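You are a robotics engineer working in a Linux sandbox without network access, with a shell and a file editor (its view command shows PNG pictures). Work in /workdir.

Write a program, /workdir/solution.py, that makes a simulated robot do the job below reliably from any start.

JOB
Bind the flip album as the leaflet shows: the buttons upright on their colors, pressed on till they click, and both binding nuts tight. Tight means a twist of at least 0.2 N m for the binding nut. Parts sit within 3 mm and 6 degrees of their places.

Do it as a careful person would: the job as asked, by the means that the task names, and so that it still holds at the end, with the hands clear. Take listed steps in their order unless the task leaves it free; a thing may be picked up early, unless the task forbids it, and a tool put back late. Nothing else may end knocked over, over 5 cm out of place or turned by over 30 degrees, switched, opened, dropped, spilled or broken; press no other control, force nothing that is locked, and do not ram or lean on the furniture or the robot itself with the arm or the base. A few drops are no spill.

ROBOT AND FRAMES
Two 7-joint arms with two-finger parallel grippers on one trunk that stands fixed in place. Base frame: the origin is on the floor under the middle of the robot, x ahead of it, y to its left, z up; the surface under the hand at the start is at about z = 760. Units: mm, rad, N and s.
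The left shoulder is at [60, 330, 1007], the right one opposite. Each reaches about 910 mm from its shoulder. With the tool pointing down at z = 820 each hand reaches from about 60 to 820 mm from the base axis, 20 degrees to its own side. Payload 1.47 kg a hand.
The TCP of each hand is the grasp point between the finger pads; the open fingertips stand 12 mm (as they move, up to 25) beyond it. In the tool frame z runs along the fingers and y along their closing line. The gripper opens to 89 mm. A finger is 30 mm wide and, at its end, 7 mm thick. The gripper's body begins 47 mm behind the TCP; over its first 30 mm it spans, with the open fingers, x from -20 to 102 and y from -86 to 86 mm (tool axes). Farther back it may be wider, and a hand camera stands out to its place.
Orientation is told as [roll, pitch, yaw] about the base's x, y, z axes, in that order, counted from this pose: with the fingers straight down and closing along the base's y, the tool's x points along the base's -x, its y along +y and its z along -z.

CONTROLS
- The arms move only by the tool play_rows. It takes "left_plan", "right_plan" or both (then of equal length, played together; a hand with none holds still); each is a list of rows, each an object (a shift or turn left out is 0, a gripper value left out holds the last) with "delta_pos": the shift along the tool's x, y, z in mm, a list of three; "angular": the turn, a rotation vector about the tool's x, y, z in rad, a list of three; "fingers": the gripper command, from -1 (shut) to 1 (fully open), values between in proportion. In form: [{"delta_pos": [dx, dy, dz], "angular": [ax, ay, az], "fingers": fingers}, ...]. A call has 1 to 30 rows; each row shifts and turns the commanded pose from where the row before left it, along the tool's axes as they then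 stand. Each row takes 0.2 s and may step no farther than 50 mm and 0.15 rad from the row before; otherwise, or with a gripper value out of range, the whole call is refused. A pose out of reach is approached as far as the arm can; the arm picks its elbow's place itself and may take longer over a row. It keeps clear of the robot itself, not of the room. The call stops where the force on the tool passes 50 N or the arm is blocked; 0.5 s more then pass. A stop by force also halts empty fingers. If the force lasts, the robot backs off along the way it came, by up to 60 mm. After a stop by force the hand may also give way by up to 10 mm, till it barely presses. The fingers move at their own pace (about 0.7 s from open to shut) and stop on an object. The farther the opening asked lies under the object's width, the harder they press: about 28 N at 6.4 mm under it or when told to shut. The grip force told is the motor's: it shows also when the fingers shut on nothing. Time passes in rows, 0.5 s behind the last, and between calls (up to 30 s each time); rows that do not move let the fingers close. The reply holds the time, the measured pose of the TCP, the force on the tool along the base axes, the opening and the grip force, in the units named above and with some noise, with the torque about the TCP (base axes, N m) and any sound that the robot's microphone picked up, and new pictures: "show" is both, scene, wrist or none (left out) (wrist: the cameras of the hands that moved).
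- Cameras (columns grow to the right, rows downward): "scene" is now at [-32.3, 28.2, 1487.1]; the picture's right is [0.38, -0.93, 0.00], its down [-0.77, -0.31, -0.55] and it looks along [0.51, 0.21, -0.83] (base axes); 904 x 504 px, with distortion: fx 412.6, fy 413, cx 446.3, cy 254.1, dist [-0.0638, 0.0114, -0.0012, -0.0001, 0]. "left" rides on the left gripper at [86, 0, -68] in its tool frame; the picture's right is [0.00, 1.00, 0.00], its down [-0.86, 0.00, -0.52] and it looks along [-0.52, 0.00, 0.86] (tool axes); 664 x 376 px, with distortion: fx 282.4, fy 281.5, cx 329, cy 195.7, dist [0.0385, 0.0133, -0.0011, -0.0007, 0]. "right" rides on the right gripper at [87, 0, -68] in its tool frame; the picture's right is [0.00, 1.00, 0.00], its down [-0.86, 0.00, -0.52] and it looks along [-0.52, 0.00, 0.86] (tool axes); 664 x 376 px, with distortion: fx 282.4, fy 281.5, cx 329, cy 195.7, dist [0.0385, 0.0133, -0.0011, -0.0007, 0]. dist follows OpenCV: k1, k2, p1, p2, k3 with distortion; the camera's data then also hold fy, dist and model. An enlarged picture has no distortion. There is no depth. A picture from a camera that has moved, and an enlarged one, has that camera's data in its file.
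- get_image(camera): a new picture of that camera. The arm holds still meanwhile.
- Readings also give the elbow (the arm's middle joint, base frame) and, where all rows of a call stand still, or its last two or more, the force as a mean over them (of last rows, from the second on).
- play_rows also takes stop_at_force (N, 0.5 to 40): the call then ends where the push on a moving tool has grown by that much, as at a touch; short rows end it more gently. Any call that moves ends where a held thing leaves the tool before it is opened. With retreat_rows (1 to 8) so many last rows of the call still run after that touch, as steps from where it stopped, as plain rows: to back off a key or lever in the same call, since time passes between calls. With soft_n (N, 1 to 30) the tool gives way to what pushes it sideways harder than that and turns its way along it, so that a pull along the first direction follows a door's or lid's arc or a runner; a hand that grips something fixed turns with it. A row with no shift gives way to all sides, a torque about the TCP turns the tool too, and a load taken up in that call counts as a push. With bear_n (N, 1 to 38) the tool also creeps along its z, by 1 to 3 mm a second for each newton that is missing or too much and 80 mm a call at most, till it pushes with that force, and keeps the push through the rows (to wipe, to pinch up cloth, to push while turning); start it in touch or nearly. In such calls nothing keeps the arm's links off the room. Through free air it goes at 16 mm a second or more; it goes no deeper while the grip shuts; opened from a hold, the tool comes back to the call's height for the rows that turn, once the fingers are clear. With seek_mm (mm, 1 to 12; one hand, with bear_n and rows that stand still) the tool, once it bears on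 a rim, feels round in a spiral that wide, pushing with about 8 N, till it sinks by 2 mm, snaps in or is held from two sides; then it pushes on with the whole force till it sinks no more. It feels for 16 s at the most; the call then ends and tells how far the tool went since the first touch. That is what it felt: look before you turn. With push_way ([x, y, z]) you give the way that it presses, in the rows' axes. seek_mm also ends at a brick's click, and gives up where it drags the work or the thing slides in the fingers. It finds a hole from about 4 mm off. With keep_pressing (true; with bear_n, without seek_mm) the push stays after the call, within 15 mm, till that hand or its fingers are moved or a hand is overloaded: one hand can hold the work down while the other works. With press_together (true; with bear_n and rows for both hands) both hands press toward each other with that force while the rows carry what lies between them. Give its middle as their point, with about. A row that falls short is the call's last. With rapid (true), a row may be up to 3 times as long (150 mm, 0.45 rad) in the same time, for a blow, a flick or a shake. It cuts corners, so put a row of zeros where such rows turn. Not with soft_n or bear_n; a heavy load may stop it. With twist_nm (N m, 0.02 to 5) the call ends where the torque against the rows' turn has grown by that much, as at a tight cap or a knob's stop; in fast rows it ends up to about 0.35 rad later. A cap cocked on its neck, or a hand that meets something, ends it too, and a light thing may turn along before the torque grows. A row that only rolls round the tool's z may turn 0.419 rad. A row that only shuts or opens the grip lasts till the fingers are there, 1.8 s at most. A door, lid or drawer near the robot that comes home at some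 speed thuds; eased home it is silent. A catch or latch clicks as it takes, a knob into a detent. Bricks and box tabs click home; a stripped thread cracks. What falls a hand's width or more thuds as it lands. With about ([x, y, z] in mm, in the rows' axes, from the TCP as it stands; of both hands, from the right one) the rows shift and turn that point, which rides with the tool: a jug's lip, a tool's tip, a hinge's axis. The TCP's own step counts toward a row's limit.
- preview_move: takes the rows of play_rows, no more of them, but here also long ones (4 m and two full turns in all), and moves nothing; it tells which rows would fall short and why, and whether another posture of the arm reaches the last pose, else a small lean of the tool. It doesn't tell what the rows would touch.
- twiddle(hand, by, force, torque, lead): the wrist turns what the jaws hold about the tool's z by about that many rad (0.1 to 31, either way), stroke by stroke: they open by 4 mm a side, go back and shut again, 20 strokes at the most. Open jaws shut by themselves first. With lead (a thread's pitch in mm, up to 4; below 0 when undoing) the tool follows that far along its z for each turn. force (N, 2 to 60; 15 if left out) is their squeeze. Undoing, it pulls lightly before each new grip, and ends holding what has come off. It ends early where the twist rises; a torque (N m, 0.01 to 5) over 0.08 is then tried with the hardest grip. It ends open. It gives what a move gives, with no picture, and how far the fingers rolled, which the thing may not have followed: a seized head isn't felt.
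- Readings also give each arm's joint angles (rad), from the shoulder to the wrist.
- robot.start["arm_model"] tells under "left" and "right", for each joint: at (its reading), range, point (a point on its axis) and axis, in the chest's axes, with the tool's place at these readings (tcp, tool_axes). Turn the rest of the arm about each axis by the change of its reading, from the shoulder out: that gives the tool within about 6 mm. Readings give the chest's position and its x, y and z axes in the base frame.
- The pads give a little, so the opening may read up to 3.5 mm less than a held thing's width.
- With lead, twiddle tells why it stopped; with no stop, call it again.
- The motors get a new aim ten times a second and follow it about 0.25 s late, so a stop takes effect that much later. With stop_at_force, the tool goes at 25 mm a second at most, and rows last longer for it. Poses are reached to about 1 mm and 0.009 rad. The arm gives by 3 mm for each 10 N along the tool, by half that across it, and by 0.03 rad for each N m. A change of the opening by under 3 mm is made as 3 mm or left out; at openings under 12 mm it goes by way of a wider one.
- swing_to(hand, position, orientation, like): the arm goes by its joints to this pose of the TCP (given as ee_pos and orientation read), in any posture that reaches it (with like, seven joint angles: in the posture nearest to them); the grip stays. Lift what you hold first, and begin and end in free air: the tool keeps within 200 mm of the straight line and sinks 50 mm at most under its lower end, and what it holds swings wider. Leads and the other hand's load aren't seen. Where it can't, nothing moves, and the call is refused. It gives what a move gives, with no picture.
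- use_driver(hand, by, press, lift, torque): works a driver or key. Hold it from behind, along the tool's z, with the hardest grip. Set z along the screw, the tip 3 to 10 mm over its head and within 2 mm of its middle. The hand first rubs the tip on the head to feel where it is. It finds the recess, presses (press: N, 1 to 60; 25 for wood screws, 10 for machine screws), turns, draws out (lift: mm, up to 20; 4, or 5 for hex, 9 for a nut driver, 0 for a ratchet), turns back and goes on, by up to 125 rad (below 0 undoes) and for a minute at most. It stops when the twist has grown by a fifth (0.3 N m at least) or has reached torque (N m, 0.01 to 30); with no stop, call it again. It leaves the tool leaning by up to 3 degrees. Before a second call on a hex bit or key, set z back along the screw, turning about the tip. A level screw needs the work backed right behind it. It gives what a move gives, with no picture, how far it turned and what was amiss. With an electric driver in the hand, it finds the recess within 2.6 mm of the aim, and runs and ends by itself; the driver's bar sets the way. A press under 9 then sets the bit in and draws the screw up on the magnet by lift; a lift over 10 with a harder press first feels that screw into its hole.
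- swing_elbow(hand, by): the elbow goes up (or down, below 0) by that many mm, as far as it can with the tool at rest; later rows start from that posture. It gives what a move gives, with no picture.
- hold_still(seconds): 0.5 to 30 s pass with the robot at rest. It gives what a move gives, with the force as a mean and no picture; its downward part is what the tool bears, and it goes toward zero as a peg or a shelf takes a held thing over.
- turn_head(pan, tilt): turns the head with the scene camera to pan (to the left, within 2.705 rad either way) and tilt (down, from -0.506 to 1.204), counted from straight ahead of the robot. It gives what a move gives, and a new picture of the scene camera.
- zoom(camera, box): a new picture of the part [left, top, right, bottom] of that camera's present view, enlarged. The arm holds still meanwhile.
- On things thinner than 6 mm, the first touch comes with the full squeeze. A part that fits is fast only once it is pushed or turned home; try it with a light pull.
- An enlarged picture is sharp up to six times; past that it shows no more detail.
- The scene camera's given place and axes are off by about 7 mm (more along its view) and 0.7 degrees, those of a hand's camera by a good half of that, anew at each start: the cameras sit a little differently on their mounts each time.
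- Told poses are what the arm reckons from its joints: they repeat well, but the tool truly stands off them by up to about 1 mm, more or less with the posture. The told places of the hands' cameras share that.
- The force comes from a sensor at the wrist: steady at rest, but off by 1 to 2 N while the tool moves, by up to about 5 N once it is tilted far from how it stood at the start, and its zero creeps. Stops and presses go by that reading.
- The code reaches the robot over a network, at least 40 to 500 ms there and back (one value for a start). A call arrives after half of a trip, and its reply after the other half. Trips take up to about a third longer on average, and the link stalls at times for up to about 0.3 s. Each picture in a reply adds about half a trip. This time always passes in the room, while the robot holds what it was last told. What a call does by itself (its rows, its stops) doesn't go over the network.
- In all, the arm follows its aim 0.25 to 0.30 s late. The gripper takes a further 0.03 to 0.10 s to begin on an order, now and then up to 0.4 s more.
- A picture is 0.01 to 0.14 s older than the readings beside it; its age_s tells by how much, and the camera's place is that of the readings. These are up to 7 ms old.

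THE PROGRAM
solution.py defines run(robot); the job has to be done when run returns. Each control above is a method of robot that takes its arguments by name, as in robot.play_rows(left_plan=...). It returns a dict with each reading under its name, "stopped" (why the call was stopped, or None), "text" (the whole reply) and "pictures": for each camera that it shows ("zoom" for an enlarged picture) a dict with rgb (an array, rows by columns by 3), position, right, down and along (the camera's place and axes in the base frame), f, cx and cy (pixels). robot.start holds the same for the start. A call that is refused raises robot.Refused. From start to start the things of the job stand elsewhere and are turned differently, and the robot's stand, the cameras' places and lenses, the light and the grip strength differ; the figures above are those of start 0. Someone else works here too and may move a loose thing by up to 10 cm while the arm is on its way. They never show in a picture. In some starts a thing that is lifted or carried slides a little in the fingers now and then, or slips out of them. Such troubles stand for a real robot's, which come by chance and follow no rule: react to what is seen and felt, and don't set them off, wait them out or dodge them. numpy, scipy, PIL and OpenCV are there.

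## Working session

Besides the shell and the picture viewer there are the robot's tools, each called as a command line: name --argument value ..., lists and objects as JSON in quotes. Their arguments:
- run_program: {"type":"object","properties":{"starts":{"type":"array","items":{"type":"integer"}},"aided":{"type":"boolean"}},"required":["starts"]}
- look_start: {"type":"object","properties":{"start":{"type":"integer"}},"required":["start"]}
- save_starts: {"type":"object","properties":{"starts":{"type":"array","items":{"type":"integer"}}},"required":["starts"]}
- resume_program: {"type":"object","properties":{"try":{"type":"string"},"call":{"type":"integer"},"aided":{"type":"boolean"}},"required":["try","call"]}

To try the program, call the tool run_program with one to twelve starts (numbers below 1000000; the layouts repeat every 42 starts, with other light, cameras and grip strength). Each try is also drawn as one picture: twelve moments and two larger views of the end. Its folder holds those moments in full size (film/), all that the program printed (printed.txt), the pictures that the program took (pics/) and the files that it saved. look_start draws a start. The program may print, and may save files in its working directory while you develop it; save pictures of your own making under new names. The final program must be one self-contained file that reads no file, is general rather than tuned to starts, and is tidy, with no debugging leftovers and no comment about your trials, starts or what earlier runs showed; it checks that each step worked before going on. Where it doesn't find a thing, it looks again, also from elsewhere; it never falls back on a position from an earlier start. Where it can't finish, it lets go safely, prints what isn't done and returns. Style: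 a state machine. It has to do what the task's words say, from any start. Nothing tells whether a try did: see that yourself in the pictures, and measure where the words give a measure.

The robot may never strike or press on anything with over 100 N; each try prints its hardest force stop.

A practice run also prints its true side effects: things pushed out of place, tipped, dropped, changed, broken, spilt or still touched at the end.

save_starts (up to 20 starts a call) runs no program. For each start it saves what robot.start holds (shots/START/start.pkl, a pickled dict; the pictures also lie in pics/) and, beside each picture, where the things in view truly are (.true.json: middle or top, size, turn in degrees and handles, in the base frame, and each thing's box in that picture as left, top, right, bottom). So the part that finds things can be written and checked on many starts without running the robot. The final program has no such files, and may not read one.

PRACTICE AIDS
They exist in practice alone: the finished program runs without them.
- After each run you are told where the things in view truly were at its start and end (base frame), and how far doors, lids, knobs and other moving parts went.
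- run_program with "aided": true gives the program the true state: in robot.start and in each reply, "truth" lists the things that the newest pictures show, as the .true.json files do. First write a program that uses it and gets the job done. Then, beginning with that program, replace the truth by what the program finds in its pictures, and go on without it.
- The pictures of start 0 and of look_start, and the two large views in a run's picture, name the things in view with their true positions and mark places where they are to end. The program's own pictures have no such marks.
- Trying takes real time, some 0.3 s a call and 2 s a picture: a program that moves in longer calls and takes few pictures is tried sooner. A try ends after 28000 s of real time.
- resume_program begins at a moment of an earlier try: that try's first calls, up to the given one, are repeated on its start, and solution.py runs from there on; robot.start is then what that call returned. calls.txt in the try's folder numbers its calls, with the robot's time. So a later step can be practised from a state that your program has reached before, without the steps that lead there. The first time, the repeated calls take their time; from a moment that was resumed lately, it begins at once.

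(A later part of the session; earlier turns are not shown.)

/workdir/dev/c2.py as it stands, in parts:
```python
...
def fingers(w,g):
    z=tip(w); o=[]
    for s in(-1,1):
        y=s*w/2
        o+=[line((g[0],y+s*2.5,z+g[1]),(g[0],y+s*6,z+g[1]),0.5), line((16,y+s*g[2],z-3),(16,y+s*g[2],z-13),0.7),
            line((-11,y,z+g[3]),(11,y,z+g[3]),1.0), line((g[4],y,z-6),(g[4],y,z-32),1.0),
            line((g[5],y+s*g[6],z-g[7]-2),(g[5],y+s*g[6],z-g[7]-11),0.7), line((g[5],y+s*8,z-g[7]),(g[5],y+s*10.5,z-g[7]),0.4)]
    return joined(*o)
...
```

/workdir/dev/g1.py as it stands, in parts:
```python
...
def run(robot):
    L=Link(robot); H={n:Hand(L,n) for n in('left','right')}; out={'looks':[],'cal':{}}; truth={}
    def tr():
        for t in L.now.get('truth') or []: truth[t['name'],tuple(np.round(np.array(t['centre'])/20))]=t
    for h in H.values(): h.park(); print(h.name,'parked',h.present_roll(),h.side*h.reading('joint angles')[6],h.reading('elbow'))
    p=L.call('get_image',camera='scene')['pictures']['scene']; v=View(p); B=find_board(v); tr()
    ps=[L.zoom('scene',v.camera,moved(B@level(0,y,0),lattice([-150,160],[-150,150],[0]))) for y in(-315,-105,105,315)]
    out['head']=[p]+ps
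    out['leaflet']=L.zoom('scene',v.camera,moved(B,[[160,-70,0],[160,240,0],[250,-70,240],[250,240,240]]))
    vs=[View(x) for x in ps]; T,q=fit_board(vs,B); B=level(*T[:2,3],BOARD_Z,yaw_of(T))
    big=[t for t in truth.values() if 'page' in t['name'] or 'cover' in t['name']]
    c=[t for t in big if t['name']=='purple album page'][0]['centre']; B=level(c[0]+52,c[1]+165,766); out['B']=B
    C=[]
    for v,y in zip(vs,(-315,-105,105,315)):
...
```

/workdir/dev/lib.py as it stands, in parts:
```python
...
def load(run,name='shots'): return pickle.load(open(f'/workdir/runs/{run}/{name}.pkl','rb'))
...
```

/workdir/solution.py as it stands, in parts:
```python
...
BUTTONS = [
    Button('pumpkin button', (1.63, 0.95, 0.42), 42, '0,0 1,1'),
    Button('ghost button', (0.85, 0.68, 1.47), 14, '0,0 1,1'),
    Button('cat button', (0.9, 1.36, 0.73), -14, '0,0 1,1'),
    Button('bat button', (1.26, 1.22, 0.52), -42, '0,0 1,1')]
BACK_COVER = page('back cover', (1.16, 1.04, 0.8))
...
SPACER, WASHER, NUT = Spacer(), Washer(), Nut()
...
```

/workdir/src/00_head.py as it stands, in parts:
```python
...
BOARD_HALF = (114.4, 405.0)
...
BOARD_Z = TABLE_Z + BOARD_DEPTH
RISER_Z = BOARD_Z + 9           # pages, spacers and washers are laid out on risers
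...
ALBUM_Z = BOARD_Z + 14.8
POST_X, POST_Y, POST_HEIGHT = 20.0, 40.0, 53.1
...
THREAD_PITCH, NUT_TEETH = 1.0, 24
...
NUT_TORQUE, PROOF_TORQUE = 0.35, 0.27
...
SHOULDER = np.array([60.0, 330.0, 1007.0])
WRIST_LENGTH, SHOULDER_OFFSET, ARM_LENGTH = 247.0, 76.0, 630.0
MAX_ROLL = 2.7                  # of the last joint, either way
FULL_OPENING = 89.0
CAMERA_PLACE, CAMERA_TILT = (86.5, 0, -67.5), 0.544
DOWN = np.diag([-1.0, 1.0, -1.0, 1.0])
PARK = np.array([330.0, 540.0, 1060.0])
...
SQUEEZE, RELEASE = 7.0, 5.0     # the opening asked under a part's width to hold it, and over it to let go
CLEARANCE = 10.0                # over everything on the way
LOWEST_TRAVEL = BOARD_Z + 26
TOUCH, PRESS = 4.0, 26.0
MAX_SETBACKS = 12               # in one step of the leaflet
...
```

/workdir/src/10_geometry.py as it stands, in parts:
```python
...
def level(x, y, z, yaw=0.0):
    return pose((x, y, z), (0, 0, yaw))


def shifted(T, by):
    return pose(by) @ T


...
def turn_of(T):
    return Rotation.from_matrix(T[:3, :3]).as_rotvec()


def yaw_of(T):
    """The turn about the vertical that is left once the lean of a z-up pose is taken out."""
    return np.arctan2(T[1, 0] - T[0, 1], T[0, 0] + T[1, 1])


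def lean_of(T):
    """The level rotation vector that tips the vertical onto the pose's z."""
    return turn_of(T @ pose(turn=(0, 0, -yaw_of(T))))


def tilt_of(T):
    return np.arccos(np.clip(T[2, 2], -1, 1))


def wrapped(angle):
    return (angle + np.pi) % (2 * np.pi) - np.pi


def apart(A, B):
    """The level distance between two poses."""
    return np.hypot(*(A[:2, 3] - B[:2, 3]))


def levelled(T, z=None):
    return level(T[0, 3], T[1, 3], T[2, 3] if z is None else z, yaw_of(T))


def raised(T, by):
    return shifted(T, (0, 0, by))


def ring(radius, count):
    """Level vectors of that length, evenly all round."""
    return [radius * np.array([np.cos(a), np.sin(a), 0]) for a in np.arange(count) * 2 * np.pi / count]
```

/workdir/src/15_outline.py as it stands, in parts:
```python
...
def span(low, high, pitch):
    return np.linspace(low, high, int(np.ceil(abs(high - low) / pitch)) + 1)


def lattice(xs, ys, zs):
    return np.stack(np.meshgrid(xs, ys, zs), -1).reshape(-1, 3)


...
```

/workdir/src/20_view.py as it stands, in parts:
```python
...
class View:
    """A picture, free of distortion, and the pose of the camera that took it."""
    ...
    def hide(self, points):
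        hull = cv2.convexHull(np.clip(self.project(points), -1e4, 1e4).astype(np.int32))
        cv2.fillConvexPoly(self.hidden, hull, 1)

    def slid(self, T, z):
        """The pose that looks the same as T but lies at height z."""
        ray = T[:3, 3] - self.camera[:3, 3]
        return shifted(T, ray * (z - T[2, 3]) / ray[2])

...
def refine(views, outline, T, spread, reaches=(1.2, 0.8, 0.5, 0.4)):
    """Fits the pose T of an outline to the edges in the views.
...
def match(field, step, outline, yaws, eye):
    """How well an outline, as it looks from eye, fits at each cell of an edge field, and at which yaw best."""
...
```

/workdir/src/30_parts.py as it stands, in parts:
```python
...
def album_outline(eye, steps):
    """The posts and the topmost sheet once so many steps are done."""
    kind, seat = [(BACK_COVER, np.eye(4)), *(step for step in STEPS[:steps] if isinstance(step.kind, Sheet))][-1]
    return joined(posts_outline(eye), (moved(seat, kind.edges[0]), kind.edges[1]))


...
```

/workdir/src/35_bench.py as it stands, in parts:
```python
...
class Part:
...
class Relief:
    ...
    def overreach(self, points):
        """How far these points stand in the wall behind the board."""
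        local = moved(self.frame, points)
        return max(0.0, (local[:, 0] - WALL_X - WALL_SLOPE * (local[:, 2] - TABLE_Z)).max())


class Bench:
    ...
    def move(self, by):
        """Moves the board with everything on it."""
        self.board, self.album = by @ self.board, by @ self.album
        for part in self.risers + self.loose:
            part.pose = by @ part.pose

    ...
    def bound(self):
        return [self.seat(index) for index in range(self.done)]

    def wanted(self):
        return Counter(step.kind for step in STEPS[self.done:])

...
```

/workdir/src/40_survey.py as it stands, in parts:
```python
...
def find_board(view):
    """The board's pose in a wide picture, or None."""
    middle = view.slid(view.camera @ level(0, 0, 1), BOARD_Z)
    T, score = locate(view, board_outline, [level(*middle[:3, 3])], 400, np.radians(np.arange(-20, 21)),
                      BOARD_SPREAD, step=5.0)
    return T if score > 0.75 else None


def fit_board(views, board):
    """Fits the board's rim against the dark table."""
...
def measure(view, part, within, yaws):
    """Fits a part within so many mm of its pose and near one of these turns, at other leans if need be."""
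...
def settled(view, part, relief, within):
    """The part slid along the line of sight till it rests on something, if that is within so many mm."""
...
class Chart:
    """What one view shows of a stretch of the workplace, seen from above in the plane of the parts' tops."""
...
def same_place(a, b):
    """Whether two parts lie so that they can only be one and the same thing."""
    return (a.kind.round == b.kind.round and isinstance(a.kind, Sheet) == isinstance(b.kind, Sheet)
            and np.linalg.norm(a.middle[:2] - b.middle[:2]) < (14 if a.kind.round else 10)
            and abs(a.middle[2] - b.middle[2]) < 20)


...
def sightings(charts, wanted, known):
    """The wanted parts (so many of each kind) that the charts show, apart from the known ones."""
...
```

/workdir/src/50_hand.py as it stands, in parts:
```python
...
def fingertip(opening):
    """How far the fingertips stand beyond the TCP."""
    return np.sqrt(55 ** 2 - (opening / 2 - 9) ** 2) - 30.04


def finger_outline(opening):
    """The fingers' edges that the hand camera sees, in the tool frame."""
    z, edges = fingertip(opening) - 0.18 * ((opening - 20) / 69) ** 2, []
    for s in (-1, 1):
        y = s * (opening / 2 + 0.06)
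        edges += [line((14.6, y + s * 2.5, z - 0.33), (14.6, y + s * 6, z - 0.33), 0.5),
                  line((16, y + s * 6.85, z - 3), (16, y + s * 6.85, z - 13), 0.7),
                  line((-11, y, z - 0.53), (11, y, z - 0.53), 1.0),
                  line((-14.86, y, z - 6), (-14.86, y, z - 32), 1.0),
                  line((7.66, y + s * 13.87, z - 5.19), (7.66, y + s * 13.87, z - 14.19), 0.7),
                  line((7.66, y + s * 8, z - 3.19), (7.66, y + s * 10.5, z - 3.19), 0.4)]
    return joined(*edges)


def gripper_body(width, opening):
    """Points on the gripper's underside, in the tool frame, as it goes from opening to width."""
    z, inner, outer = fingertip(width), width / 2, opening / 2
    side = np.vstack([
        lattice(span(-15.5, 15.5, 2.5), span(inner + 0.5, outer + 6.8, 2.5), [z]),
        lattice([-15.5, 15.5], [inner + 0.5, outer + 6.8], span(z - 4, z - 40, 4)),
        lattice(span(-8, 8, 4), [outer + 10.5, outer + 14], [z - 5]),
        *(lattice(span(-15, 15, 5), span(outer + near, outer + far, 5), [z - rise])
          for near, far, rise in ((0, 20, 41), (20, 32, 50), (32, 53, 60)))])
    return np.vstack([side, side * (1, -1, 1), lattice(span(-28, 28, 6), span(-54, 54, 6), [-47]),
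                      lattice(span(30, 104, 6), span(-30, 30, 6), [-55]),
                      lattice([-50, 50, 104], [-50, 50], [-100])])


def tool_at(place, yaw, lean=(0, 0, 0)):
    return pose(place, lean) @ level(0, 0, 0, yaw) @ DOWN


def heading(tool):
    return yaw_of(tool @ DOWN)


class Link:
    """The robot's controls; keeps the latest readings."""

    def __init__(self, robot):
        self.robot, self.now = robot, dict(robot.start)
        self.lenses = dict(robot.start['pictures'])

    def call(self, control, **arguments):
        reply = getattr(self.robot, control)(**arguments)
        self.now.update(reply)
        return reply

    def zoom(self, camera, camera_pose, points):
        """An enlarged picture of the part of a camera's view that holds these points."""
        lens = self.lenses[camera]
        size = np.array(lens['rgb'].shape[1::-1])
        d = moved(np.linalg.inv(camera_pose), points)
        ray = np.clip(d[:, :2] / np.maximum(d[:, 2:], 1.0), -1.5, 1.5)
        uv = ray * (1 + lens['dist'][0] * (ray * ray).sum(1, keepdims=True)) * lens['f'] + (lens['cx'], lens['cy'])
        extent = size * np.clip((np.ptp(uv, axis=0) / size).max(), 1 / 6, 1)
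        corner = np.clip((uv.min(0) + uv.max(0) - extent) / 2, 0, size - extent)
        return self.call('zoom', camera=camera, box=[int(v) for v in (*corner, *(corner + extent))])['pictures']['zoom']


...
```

```bash
cd /workdir && python - <<'E'
import re
s=open('src/50_hand.py').read()
head=s[:s.index('class Link:')]
head=head.replace('def gripper_body(width, opening):','@lru_cache(None)\ndef gripper_body(width, opening):')
body='''class Setback(Exception):
    """Something went otherwise than planned."""


class Link:
    """The robot's controls; keeps the latest readings and the sounds heard."""

    def __init__(self, robot):
        self.robot, self.now = robot, dict(robot.start)
        self.lenses = dict(robot.start['pictures'])
        self.heard = ''

    def call(self, control, **arguments):
        try:
            reply = getattr(self.robot, control)(**arguments)
        except self.robot.Refused as refusal:
            raise Setback(f'{control} was refused: {refusal}') from refusal
        self.now.update(reply)
        self.heard += str(reply.get('heard') or '')
        return reply

    def zoom(self, camera, camera_pose, points):
        """An enlarged picture of the part of a camera's view that holds these points."""
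        lens = self.lenses[camera]
        size = np.array(lens['rgb'].shape[1::-1])
        d = moved(np.linalg.inv(camera_pose), points)
        ray = np.clip(d[:, :2] / np.maximum(d[:, 2:], 1.0), -1.5, 1.5)
        uv = ray * (1 + lens['dist'][0] * (ray * ray).sum(1, keepdims=True)) * lens['f'] + (lens['cx'], lens['cy'])
        extent = size * np.clip((np.ptp(uv, axis=0) / size).max(), 1 / 6, 1)
        corner = np.clip((uv.min(0) + uv.max(0) - extent) / 2, 0, size - extent)
        return self.call('zoom', camera=camera, box=[int(v) for v in (*corner, *(corner + extent))])['pictures']['zoom']


Load = namedtuple('Load', 'kind pose width')  # a held part, with its pose in the tool frame


class Hand:
    """One arm with its gripper and camera."""

    def __init__(self, link, name):
        self.link, self.name = link, name
        self.side = 1 if name == 'left' else -1
        self.shoulder = SHOULDER * (1, self.side, 1)
        self.mount = pose(CAMERA_PLACE, (0, -CAMERA_TILT, 0)) @ level(0, 0, 0, np.pi / 2)
        self.calibrated = False
        self.load = None

    def reading(self, name):
        return self.link.now[f'{self.name}_{name}']

    @property
    def pose(self):
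        return pose(self.reading('ee_pos'), Rotation.from_euler('xyz', self.reading('orientation')).as_rotvec()) @ DOWN

    @property
    def opening(self):
        return self.reading('gripper_width')

    @property
    def carried(self):
        return Part(self.load.kind, self.pose @ self.load.pose)

    def bearing(self, tool):
        wrist = moved(tool, (0, 0, -WRIST_LENGTH)) - self.shoulder
        return np.arctan2(wrist[1], wrist[0])

    def roll(self, tool):
        """Where the last joint stands in its range at this pose, counted like the yaw."""
        return wrapped(heading(tool) + np.pi - self.bearing(tool))

    def present_roll(self):
        joint = self.side * self.reading('joint angles')[6]
        return joint + wrapped(self.roll(self.pose) - joint)

    def reaches(self, tool):
        wrist = (moved(tool, (0, 0, -WRIST_LENGTH)) - self.shoulder) @ tool[:3, :3]
        return (np.hypot(np.hypot(*wrist[:2]) - SHOULDER_OFFSET, wrist[2]) <= ARM_LENGTH
                and abs(self.roll(tool)) <= MAX_ROLL)

    def rest_pose(self):
        place = PARK * (1, self.side, 1)
        return tool_at(place, np.clip(self.present_roll(), -2, 2) - np.pi + self.bearing(tool_at(place, 0)))

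    def way(self, goal, step):
        """Poses on the straight way to goal; the hand turns the way round that its last joint allows."""
        start = self.pose
        turn = wrapped(heading(goal) - heading(start))
        if abs(turn) > 0.3:
            turn = self.roll(goal) - self.present_roll() + wrapped(self.bearing(goal) - self.bearing(start))
        shift, lean = goal[:3, 3] - start[:3, 3], lean_of(start @ DOWN)
        tip = lean_of(goal @ DOWN) - lean
        n = int(max(np.linalg.norm(shift) / step, (abs(turn) + np.linalg.norm(tip)) / 0.14)) + 1
        return [tool_at(start[:3, 3] + t * shift, heading(start) + t * turn, lean + t * tip)
                for t in np.arange(1, n + 1) / n]

    def play(self, poses, opening=None, touch=None):
        """Moves through the poses, or till the push has grown by touch; returns whether it has."""
        rows, last = [], self.pose
        for goal in poses:
            jump = goal[:3, 3] - last[:3, 3]
            for share in np.linspace(1, 0, int(np.linalg.norm(jump) / 45) + 2)[1:]:
                reached = shifted(goal, -share * jump)
                step, last = np.linalg.inv(last) @ reached, reached
                rows.append({'delta_pos': step[:3, 3].tolist(), 'angular': turn_of(step).tolist()})
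        if opening is not None:
            rows[0]['fingers'] = finger_command(opening)
        options = {'stop_at_force': touch} if touch else {}
        for first in range(0, len(rows), 30):
            stopped = self.link.call('play_rows', **{f'{self.name}_plan': rows[first:first + 30]}, **options)['stopped']
            if self.load and not self.holds(self.load.width):
                kind, self.load = self.load.kind, None
                raise Setback(f'the {kind.name} slipped out of the fingers')
            if stopped and touch and 'force' in stopped:
                return True
            if stopped:
                raise Setback(stopped)
        if np.linalg.norm(self.pose[:3, 3] - last[:3, 3]) > 15:
            raise Setback(f'the {self.name} arm fell short')
        return False

    def go(self, goal, step=25.0, touch=None):
        return self.play(self.way(goal, step), touch=touch)

    def travel(self, goal, relief, opening=None):
        """Goes over everything in the way, and ends at goal or as far over it as keeps it clear."""
        body = gripper_body(*sorted((round(self.opening), round(opening or self.opening))))
        if self.load:
            body = np.vstack([body, moved(self.load.pose, self.load.kind.body[::5])])
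        poses = [shifted(T, -relief.board[:3, 0] * relief.overreach(moved(T, body)))
                 for T in (self.pose, *self.way(goal, 25.0))]
        lifts = [max(0, CLEARANCE - relief.room(points, 8), LOWEST_TRAVEL - points[:, 2].min())
                 for points in (moved(T, body) for T in poses)]
        lifts = np.array(lifts) + [T[2, 3] for T in poses]
        ridge = np.minimum(np.maximum.accumulate(lifts), np.maximum.accumulate(lifts[::-1])[::-1])
        ridge[:-1] = np.maximum(ridge[:-1], ridge[1:])
        self.play([raised(T, z - T[2, 3]) for T, z in zip(poses, ridge)], opening)

    def approach(self, goal, up, heights):
        """Comes down to goal along up, feeling its way and righting itself at each of these heights.
        Returns the height at which it touched something, or None."""
        for height in heights:
            ahead = (self.pose[:3, 3] - goal[:3, 3]) @ up - height
            if self.go(shifted(goal, height * up), np.clip(ahead / 5, 1.2, 5.0), TOUCH):
                return (self.pose[:3, 3] - goal[:3, 3]) @ up
        return None

    def grip(self, opening):
        self.link.call('play_rows', **{f'{self.name}_plan': [{'fingers': finger_command(opening)}]})

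    def holds(self, width):
        return width - 4 < self.opening < width + 4

    def release(self):
        """Lets go of the load, and returns it as it lies."""
        part, width = self.carried, self.load.width
        self.load = None
        self.grip(width + RELEASE)
        return part

    def view(self, points, margin):
        """An enlarged picture of these points, with a margin round them."""
        corners = np.vstack([points + side for side in ring(margin, 8)])
        picture = self.link.zoom(self.name, self.pose @ self.mount, corners)
        return View(picture, self.pose @ self.mount)

    def view_past(self, points, margin):
        """The same of things beyond the hand: what the fingers and their load hide is left out."""
        view, y, z = self.view(points, margin), self.opening / 2, fingertip(self.opening)
        finger = np.vstack([lattice([-15.5, 16.5], [y, y + 7.5], [z, z - 50]), lattice([-8, 8], [y + 15], [z - 3, z - 50])])
        for side in (-1, 1):
            view.hide(moved(self.pose, finger * (1, side, 1)))
        if self.load:
            view.hide(self.carried.body)
        return view

    def calibrate(self):
        """Finds how the camera truly sits on the hand from the look of the fingers."""
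        views = []
        for opening in (FULL_OPENING, 50, 20):
            self.grip(opening)
            outline = finger_outline(self.opening)
            views.append(self.view(moved(self.pose, outline[0]), 12))
            views[-1].outline, views[-1].camera = outline, self.mount
        seen, score = refine(views, lambda view, _: view.outline, np.eye(4), (4, 4, 4, 0.005, 0.005, 0.005),
                             (8, 7, 6, 4, 2.5, 1.5, 0.8, 0.5))
        if score < 0.6:
            raise Setback(f'the {self.name} camera does not show its fingers clearly')
        self.mount, self.calibrated = np.linalg.inv(seen) @ self.mount, True


'''
head=head.replace('def finger_outline(opening):','''def finger_command(opening):
    return float(np.clip(2 * opening / FULL_OPENING - 1, -1, 1))


def finger_outline(opening):''')
open('src/50_hand.py','w').write(head+body)
E
cat > src/60_plan.py <<'E'
# ---------------------------------------------------------------- planning

Grasp = namedtuple('Grasp', 'hand tool width gap')    # the tool's pose is in the part's frame
Plan = namedtuple('Plan', 'part grasp goal binds')    # binds: the goal is the part's place in the album
PITCHES = (0, *(sign * pitch for pitch in (0.08, 0.18, 0.3, 0.45, 0.6) for sign in (1, -1)))
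APPROACHES = ((12, 3, 0.0), (6, 1, 1.5))              # the opening over the width, the room round it, a penalty


@lru_cache(None)
def grips(kind):
    """All ways to hold a kind of part: the tool's poses in the part's frame, the widths and the penalties."""
    ways = [(level(*hold.centre, turn) @ DOWN @ pose(turn=(0, pitch, 0)) @ level(offset, 0, depth - fingertip(hold.width)),
             hold.width, hold.cost + 1.5 * abs(pitch) + 0.3 * (hold.depths[0] - depth) + abs(offset) / 16)
            for hold in kind.holds
            for turn, pitch, depth, offset in product(hold.headings, PITCHES, hold.depths, hold.offsets)]
    return [np.array(column) for column in zip(*ways)]


def tool_tilt(tools):
    return np.arccos(np.clip(-tools[..., 2, 2], -1, 1))


class Planner:
    """Finds ways to move one loose part. The first of the hands is preferred; so are closing lines other
    than the shunned ones."""

    def __init__(self, bench, hands, shunned, part, ignoring=()):
        self.bench, self.hands, self.shunned, self.part = bench, hands, shunned, part
        self.relief = bench.relief(without=[part, *ignoring])

    def room(self, grasp, T, gap, margin):
        """How far the gripper stays over everything when it holds the part at T."""
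        tool = T @ grasp.tool
        if not (grasp.hand.reaches(tool) and grasp.hand.reaches(raised(tool, 60))):
            return -np.inf
        return self.relief.room(moved(tool, gripper_body(grasp.width, grasp.width + gap)), margin)

    def grasps(self, T, most_pitch=np.inf):
        """The grasps by which the part can be picked up at T, best first."""
        tools, widths, costs = grips(self.part.kind)
        placed = T @ tools
        costs = costs + 2.5 * tool_tilt(placed) + sum(1.5 * (np.abs(placed[:, :3, 1] @ line) > 0.9) for line in self.shunned)
        usable = np.flatnonzero((tool_tilt(tools) <= most_pitch + 0.001) & (tool_tilt(placed) <= MOST_TOOL_TILT))
        totals = costs[usable, None, None] + np.array([0, 0.5])[:, None] + [cost for _, _, cost in APPROACHES]
        for k, hand, approach in zip(*np.unravel_index(np.argsort(totals, axis=None, kind='stable'), totals.shape)):
            gap, margin, _ = APPROACHES[approach]
            grasp = Grasp(self.hands[hand], tools[usable[k]], widths[usable[k]], gap)
            if self.room(grasp, T, gap, margin) >= 0.2:
                yield grasp

    def direct(self, T=None):
        """A plan that takes the part from T, by default from where it lies, straight into the album."""
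        kind, T = self.part.kind, self.part.pose if T is None else T
        seats = [self.bench.seat().pose @ level(0, 0, 0, turn) for turn in kind.seat_turns]
        for grasp in self.grasps(T, kind.seat_tilt):
            best_roll = MAX_ROLL if kind is NUT else grasp.hand.roll(T @ grasp.tool) / 2
            for seat in sorted(seats, key=lambda seat: abs(grasp.hand.roll(seat @ grasp.tool) - best_roll)):
                if self.room(grasp, seat, RELEASE, kind.seat_margin) >= -0.3:
                    return Plan(self.part, grasp, seat, True)
        return None

    def free_spots(self):
        """Level poses on the bare board, those near the album first."""
        kind, board = self.part.kind, self.bench.board
        turns = ALL_ROUND[::2] if kind.round else (0, np.pi)
        extent = kind.body.max(0)[:2] + 20
        for x, y, _ in sorted(lattice(span(-90, 90, 15), span(-360, 360, 15), [0]), key=np.linalg.norm):
            spot = board @ level(x, y, kind.depth)
            if all(np.abs((x, y)) + extent < BOARD_HALF) and self.relief.room(moved(spot, kind.body[::7]), 20) > -0.5:
                yield from (spot @ level(0, 0, 0, turn) for turn in turns)

    def relay(self, onward=True):
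        """A plan that sets the part down on a free spot; with onward, on one from where it can be bound."""
        spots, verdicts = list(self.free_spots()), {}
        low_enough = (grasp for grasp in self.grasps(self.part.pose) if MOST_DROP + self.part.kind.depth
                      + moved(grasp.tool, gripper_body(grasp.width, grasp.width + RELEASE))[:, 2].min() > 0.1)
        for grasp, (index, spot) in ((g, s) for g in islice(low_enough, 12) for s in enumerate(spots)):
            room = self.room(grasp, spot, RELEASE, 4)
            if room >= -MOST_DROP and abs(grasp.hand.roll(spot @ grasp.tool)) < 2:
                if onward and index not in verdicts and len(verdicts) < 40:
                    verdicts[index] = self.direct(spot)
                if not onward or verdicts.get(index):
                    return Plan(self.part, grasp, raised(spot, max(0, -room)), False)
        return None


def viewpoints(hand, relief, target, first_heading, distance):
    """Poses from which a hand's camera has a clear view of a point, best first."""
    outward = np.cross((0, 0, 1), hand.shoulder - target)
    for tilt, turn in product((0, 0.2, 0.4, 0.6), sorted(wrapped(ALL_ROUND), key=abs)):
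        tool = tool_at(target, first_heading + turn, tilt * outward / np.linalg.norm(outward)) @ level(-20, 0, -distance)
        sight = np.linspace(target, (tool @ hand.mount)[:3, 3], 80)[3:]
        if (hand.reaches(tool) and relief.room(sight, 3) > 0
                and relief.room(moved(tool, gripper_body(LOOKING_OPENING, LOOKING_OPENING)), 8) >= CLEARANCE):
            yield tool


E
cat > src/70_job.py <<'E'
# ---------------------------------------------------------------- the job

UP = np.array([0.0, 0.0, 1.0])
TILES = (-315, -105, 105, 315)


class Job:
    """The state machine. Each state returns the next one, or raises a Setback, which leads to recover."""

    def __init__(self, robot):
        self.link = Link(robot)
        self.hands = [Hand(self.link, 'left'), Hand(self.link, 'right')]  # the hand at work comes first
        self.bench = self.plan = None
        self.lookers = []       # the hands that have measured the planned part where it lies now
        self.last_seen = None   # where to search first for a missing part
        self.setbacks, self.misses, self.shunned = 0, 0, []

    @property
    def hand(self):
        return self.hands[0]

    def run(self):
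        state = self.survey
        while state:
            try:
                state = state()
            except Setback as setback:
                print(f'Setback: {setback}.')
                self.setbacks += 1
                state = self.recover if self.setbacks <= MAX_SETBACKS else self.give_up

    # ------------------------------------------------------------ states

    def survey(self):
        """Finds the board and the parts with the head camera."""
        for hand in self.hands:
            hand.go(hand.rest_pose(), 40.0)
        views, board = self.head_views()
        self.bench = Bench(levelled(board, BOARD_Z))
        for _, part, view in sightings(self.head_charts(views, board), self.bench.wanted(), self.bench.fixed()):
            if len(part.kind.riser):
                self.bench.risers.append(Part(part.kind, view.slid(levelled(part.pose), RISER_Z + part.kind.depth)))
                self.bench.loose.append(self.bench.risers[-1])
            else:
                self.bench.loose.append(settled(view, part, self.bench.relief(), 15))
        return self.register

    def register(self):
        """Measures the album with a hand camera, and moves all that the head has found to match."""
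        bench = self.bench
        view = self.inspect(Part(BACK_COVER, raised(bench.album, 0)), 35, np.pi / 2 + self.setbacks)
        album = find_album(view, bench.album, 0, 20)
        bench.move(levelled(album, ALBUM_Z) @ np.linalg.inv(bench.album))
        bench.registered = True
        return self.choose

    def choose(self):
        """Plans how to get a part for the step at hand into the album."""
        bench = self.bench
        if bench.done == len(STEPS):
            return self.finish
        seat = bench.seat()
        parts = sorted((part for part in bench.loose if part.kind is seat.kind), key=lambda part: apart(part.pose, seat.pose))
        if not parts:
            return self.search
        if self.lookers and self.plan.part in parts:
            parts.sort(key=lambda part: part is not self.plan.part)
        plan = next(filter(None, self.plans(parts)), None)
        if plan is None:
            self.doubt(parts[0])
            raise Setback(f'there is no way to pick up the {seat.kind.name}')
        if self.plan is None or plan.part is not self.plan.part:
            self.lookers = []
        self.plan = plan
        return self.pick if plan.grasp.hand in self.lookers else self.look

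    def look(self):
        """Measures the planned part from near by, with the hand that is to pick it up."""
        part, grasp = self.plan.part, self.plan.grasp
        self.employ(grasp.hand)
        first = heading(part.pose @ grasp.tool)
        yaws = part.kind.yaws(np.pi if part.kind.round else 0.12)
        for turn in (0, np.pi / 2):
            view = self.inspect(part, 25, first + turn)
            score, seen, _ = measure(view, part, 12, yaws)
            if score >= part.kind.least_score and not any(same_place(seen, other) for other in self.bench.loose if other is not part):
                self.bench.update(part, seen, view)
                self.lookers.append(self.hand)
                return self.choose
        self.doubt(part)
        raise Setback(f'the {part.kind.name} is not where it was seen')

    def pick(self):
        part, grasp = self.plan.part, self.plan.grasp
        self.employ(grasp.hand)
        hand, tool, up = self.hand, part.pose @ grasp.tool, part.pose[:3, 2]
        self.lookers = []
        hand.travel(shifted(tool, 30 * up), self.bench.relief(), grasp.width + grasp.gap)
        touched = hand.approach(tool, up, (24, 14, 0))
        if touched is not None and touched > 2.5:
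            self.shunned.append(tool[:3, 1])
            raise Setback(f'the fingers met something over the {part.kind.name}')
        if touched is not None:
            hand.go(shifted(hand.pose, 1.0 * up))
        hand.grip(grasp.width - SQUEEZE)
        if not hand.holds(grasp.width):
            hand.grip(grasp.width + grasp.gap)
            self.shunned.append(tool[:3, 1])
            raise Setback(f'the fingers missed the {part.kind.name}')
        held = np.linalg.inv(hand.pose) @ part.pose
        centring = (np.linalg.inv(grasp.tool) - held)[1, 3]
        hand.load = Load(part.kind, shifted(held, (0, centring, 0)), grasp.width)
        self.bench.take(part)
        hand.go(shifted(hand.pose, 12 * up), 6.0)
        return self.carry

    def carry(self):
        """Brings the part over its free spot, or beside its place in the album, from where the posts show."""
        hand, bench = self.hand, self.bench
        tool = self.plan.goal @ self.plan.grasp.tool
        if not self.plan.binds:
            hand.travel(raised(tool, 20), bench.relief())
            return self.set_down
        aside = tool[:3, 1] * np.sign(tool[:3, 1] @ (moved(bench.album, (-100, 0, 0)) - tool[:3, 3]))
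        lift = ALBUM_Z + POST_HEIGHT + CLEARANCE + hand.load.kind.depth - self.plan.goal[2, 3]
        hand.travel(shifted(tool, lift * UP + (hand.load.width / 2 + 35) * aside), bench.relief())
        return self.align

    def set_down(self):
        hand = self.hand
        hand.approach(self.plan.goal @ self.plan.grasp.tool, UP, (6, -2.5))
        part = hand.release()
        self.bench.loose.append(Part(part.kind, levelled(part.pose, BOARD_Z + part.kind.depth)))
        self.withdraw()
        return self.choose

    def align(self):
        """Measures how the part sits in the fingers, and where the album stands."""
        hand, bench = self.hand, self.bench
        part = hand.carried
        view = hand.view(part.body, 8)
        score, seen, _ = measure(view, part, 5, part.kind.yaws(0.15), rival_leans=False)
        if score >= part.kind.least_score - 0.15:
            hand.load = hand.load._replace(pose=np.linalg.inv(hand.pose) @ seen.pose)
        view = hand.view_past(moved(bench.album, album_outline(UP, bench.done)[0] + (0, 0, stack_top(bench.done).seat[2, 3])), 10)
        self.album = find_album(view, bench.album, bench.done, 8)
        bench.album = levelled(self.album, ALBUM_Z)
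        return self.insert

    def insert(self):
        """Lowers the part onto the posts or its peg till it rests."""
        hand, kind = self.hand, self.hand.load.kind
        seat = self.album @ STEPS[self.bench.done].seat
        turn = min(kind.seat_turns, key=lambda turn: abs(wrapped(yaw_of(hand.carried.pose) - yaw_of(seat) - turn)))
        tool = seat @ level(0, 0, 0, turn) @ np.linalg.inv(hand.load.pose)
        if kind is WASHER or kind is NUT:
            tool = pose(seat[:3, 3], (0, 0, wrapped(heading(self.plan.goal @ self.plan.grasp.tool) - heading(tool)))) @ pose(-seat[:3, 3]) @ tool
        if self.misses > 1:
            tool = shifted(tool, ring(1.0, 5)[2 * self.misses % 5])
        entry, rest = kind.heights(STEPS[self.bench.done].seat)
        hand.go(raised(tool, hand.pose[2, 3] - tool[2, 3]), 12.0)
        heights = [entry + 6, entry + 2.5, *([entry - 3] if entry - rest > 8 else []), *([rest + 3] if entry - rest > 12 else []), rest - 4]
        touched = hand.approach(tool, UP, heights)
        if touched is None or touched > rest + 2:
            self.misses += 1
            raise Setback(f'the {kind.name} did not go on')
        return self.press if kind in BUTTONS else self.start_nut if kind is NUT else self.let_go

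    def press(self):
        """Presses the button on till it clicks."""
        hand = self.hand
        self.link.heard = ''
        hand.go(raised(hand.pose, -12), 1.0, PRESS)
        hand.ease()
        if 'snap' not in self.link.heard:
            self.misses += 1
            raise Setback(f'the {hand.load.kind.name} did not click')
        return self.let_go

    def start_nut(self):
        """Turns the nut about its post as far as the wrist goes, so that the thread takes it."""
        hand = self.hand
        axis, tool = hand.carried.pose[:3, 3], hand.pose
        hand.play([pose(axis - UP * turn * THREAD_PITCH / (2 * np.pi), (0, 0, -turn)) @ pose(-axis) @ tool
                   for turn in span(0, hand.present_roll() + MAX_ROLL - 0.5, 0.14)[1:]])
        hand.release()
        return self.tighten

    def tighten(self):
        """Screws the nut down till the twist stops two strokes in a row."""
        hand, seat = self.hand, self.album @ STEPS[self.bench.done].seat
        width = 2 * NUT.radius
        tool = tool_at(seat[:3, 3] + UP * (fingertip(width) - 7), hand.bearing(hand.pose) - np.pi)
        hand.grip(width + 12)
        turned, stops = 0.0, 0
        while stops < 2:
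            if turned > MOST_NUT_TURN:
                raise Setback('the nut does not get tight')
            hand.go(raised(tool, hand.pose[2, 3] - tool[2, 3]))
            hand.go(tool, 2.0)
            reply = self.link.call('twiddle', hand=hand.name, by=1.5 if stops else 12, force=15, torque=NUT_TORQUE, lead=THREAD_PITCH)
            stops = stops + 1 if 'torque asked for' in str(reply['stopped']) else 0
            turned += max(1.0, reply['fingers rolled'])
        self.withdraw()
        return self.check

    def let_go(self):
        self.hand.release()
        self.withdraw()
        return self.check

    def check(self):
        """Looks whether the part sits in its place."""
        bench, seat = self.bench, self.bench.seat()
        self.last_seen = seat.pose
        for turn in (0, np.pi / 2, -np.pi / 2):
            view = self.inspect(seat, 12, heading(self.hand.pose) + turn)
            score, seen, _ = measure(view, seat, 3, seat.kind.yaws(0.2 if seat.kind.round else 0.05), rival_leans=False)
            miss = np.linalg.inv(seat.pose) @ seen.pose
            if score >= seat.kind.least_score - 0.15 and np.abs(miss[:3, 3]).max() < 2.5 and tilt_of(miss) < 0.1:
                bench.done += 1
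                self.setbacks, self.misses, self.shunned, self.last_seen = 0, 0, [], None
                return self.choose
        raise Setback(f'the {seat.kind.name} is not in its place')

    def search(self):
        """Looks for a part that is missing for the step at hand."""
        bench, kind = self.bench, self.bench.seat().kind
        for charts in self.prospects():
            missing = bench.wanted() - Counter(part.kind for part in bench.loose)
            for _, part, view in sightings(charts, missing, bench.fixed() + bench.loose):
                bench.loose.append(settled(view, part, bench.relief(), 8))
            if any(part.kind is kind for part in bench.loose):
                return self.choose
        self.setbacks += 3
        raise Setback(f'the {kind.name} is nowhere to be seen')

    def recover(self):
        """Lifts the hand clear and takes the job up again."""
        if self.bench is None:
            return self.survey
        self.lookers = []
        if self.last_seen is None or self.plan and self.plan.part not in self.bench.loose:
            self.last_seen = self.hand.pose
        self.withdraw()
        return self.carry if self.hand.load else self.choose if self.bench.registered else self.register

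    def give_up(self):
        """Sets down what the hand holds, and tells what is left undone."""
        try:
            if self.hand.load:
                self.withdraw()
                planner = Planner(self.bench, self.hands, [], self.hand.carried)
                tool = next(planner.free_spots()) @ self.plan.grasp.tool
                self.hand.travel(raised(tool, 20), planner.relief)
                self.hand.approach(tool, UP, (6, -2.5))
                self.hand.release()
            if self.bench:
                self.withdraw()
                self.park()
        except (Setback, StopIteration) as setback:
            print(f'Setback: {setback}.')
        print('Not done:', ', '.join(step.kind.name for step in STEPS[self.bench.done if self.bench else 0:]))

    def finish(self):
        self.park()
        print('The album is bound.')

    # ------------------------------------------------------------ what the states share

    def plans(self, parts):
        """Plans for these parts, the simplest first; the last resort is to move a neighbour out of the way."""
        planners = [Planner(self.bench, self.hands, self.shunned, part) for part in parts]
        yield from (planner.direct() for planner in planners)
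        yield from (planner.relay() for planner in planners)
        for part, other in product(parts, self.bench.loose):
            if other is not part and apart(part.pose, other.pose) < 100:
                if any(Planner(self.bench, self.hands, [], part, [other]).grasps(part.pose)):
                    yield Planner(self.bench, self.hands, self.shunned, other).relay(onward=False)

    def doubt(self, part):
        """Forgets a part, so that it is searched for anew."""
        self.last_seen = part.pose
        self.bench.take(part)

    def withdraw(self):
        """Lifts the hand straight up till it and its load are over everything near."""
        hand = self.hand
        hand.go(raised(hand.pose, max(2.0, CLEARANCE - self.bench.relief().room(moved(hand.pose, hand.body()), 15))), 8.0)

    def park(self):
        if apart(self.hand.pose, self.hand.rest_pose()) > 20:
            self.hand.travel(self.hand.rest_pose(), self.bench.relief())

    def employ(self, hand):
        """Puts a hand to work while the other one rests."""
        if hand is not self.hand:
            self.park()
            self.hands.reverse()
        if not hand.calibrated:
            place = moved(self.bench.board, (-30, np.clip(hand.shoulder[1] - self.bench.board[1, 3], -250, 0), 130))
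            hand.travel(tool_at(place, hand.side * np.pi / 2 + 0.2 * self.setbacks), self.bench.relief())
            hand.calibrate()

    def inspect(self, part, margin, first_heading, distance=110):
        """A view of a part from near by, with the hand at work if that gets there."""
        relief = self.bench.relief(without=[part])
        for hand in list(self.hands):
            tool = next(viewpoints(hand, relief, part.pose[:3, 3] + 6 * UP, first_heading, distance), None)
            if tool is not None:
                self.employ(hand)
                hand.travel(tool, self.bench.relief(), LOOKING_OPENING)
                return hand.view_past(part.body[::7], margin)
        raise Setback(f'no hand gets a view of the {part.kind.name}')

    def head_views(self):
        """Enlarged pictures along the board, and the board's pose as the head camera has it."""
        pan, tilt = self.link.now['head pan, tilt']
        for turn in (None, (0.0, 0.95), (0.4, 0.95), (-0.4, 0.95)):
            reply = self.link.call('turn_head', pan=turn[0], tilt=turn[1]) if turn else self.link.call('get_image', camera='scene')
            wide = View(reply['pictures']['scene'])
            board = find_board(wide)
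            if board is not None:
                views = [View(self.link.zoom('scene', wide.camera, moved(board, lattice([-150, 160], [y - 150, y + 150], [0]))))
                         for y in TILES]
                return views, fit_board(views, board)
        raise Setback('the board is not in sight')

    def head_charts(self, views, board):
        relief = self.bench.relief(without=self.bench.loose)
        for view in views:
            view.camera = self.bench.board @ np.linalg.inv(board) @ view.camera
        return [Chart(view, relief, (0, y), (160, 175)) for view, y in zip(views, TILES)]

    def hand_chart(self, x, y, first_heading):
        bench = self.bench
        view = self.inspect(Part(WASHER, bench.board @ level(x, y, 60)), 130, first_heading, 130)
        return Chart(view, bench.relief(without=bench.loose), (x, y), (170, 170))

    def prospects(self):
        """Charts to search in: round the last known place, from the head, and all along the board."""
        first_heading = np.pi / 2 + np.pi * self.setbacks
        if self.last_seen is not None:
            x, y, _ = moved(np.linalg.inv(self.bench.board), self.last_seen[:3, 3])
            yield [self.hand_chart(np.clip(x, -60, 60), np.clip(y, -400, 400), first_heading)]
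        self.park()
        yield self.head_charts(*self.head_views())
        for y in span(-360, 360, 120):
            yield [self.hand_chart(0, y, first_heading)]


def run(robot):
    Job(robot).run()
E
python - <<'E'
import pickle
s=pickle.load(open('/workdir/shots/0/start.pkl','rb')); print([k for k in s]); print(s['head pan, tilt'])
E
```

```text
['stopped', 'text', 't', 'left_ee_pos', 'left_orientation', 'left_ft_force', 'left_torque', 'left_gripper_width', 'left_grasp_force', 'left_joint angles', 'left_elbow', 'right_ee_pos', 'right_orientation', 'right_ft_force', 'right_torque', 'right_gripper_width', 'right_grasp_force', 'right_joint angles', 'right_elbow', 'chest position', 'chest axes', 'head pan, tilt', 'pictures', 'arm_model']
[0.386, 0.984]
```

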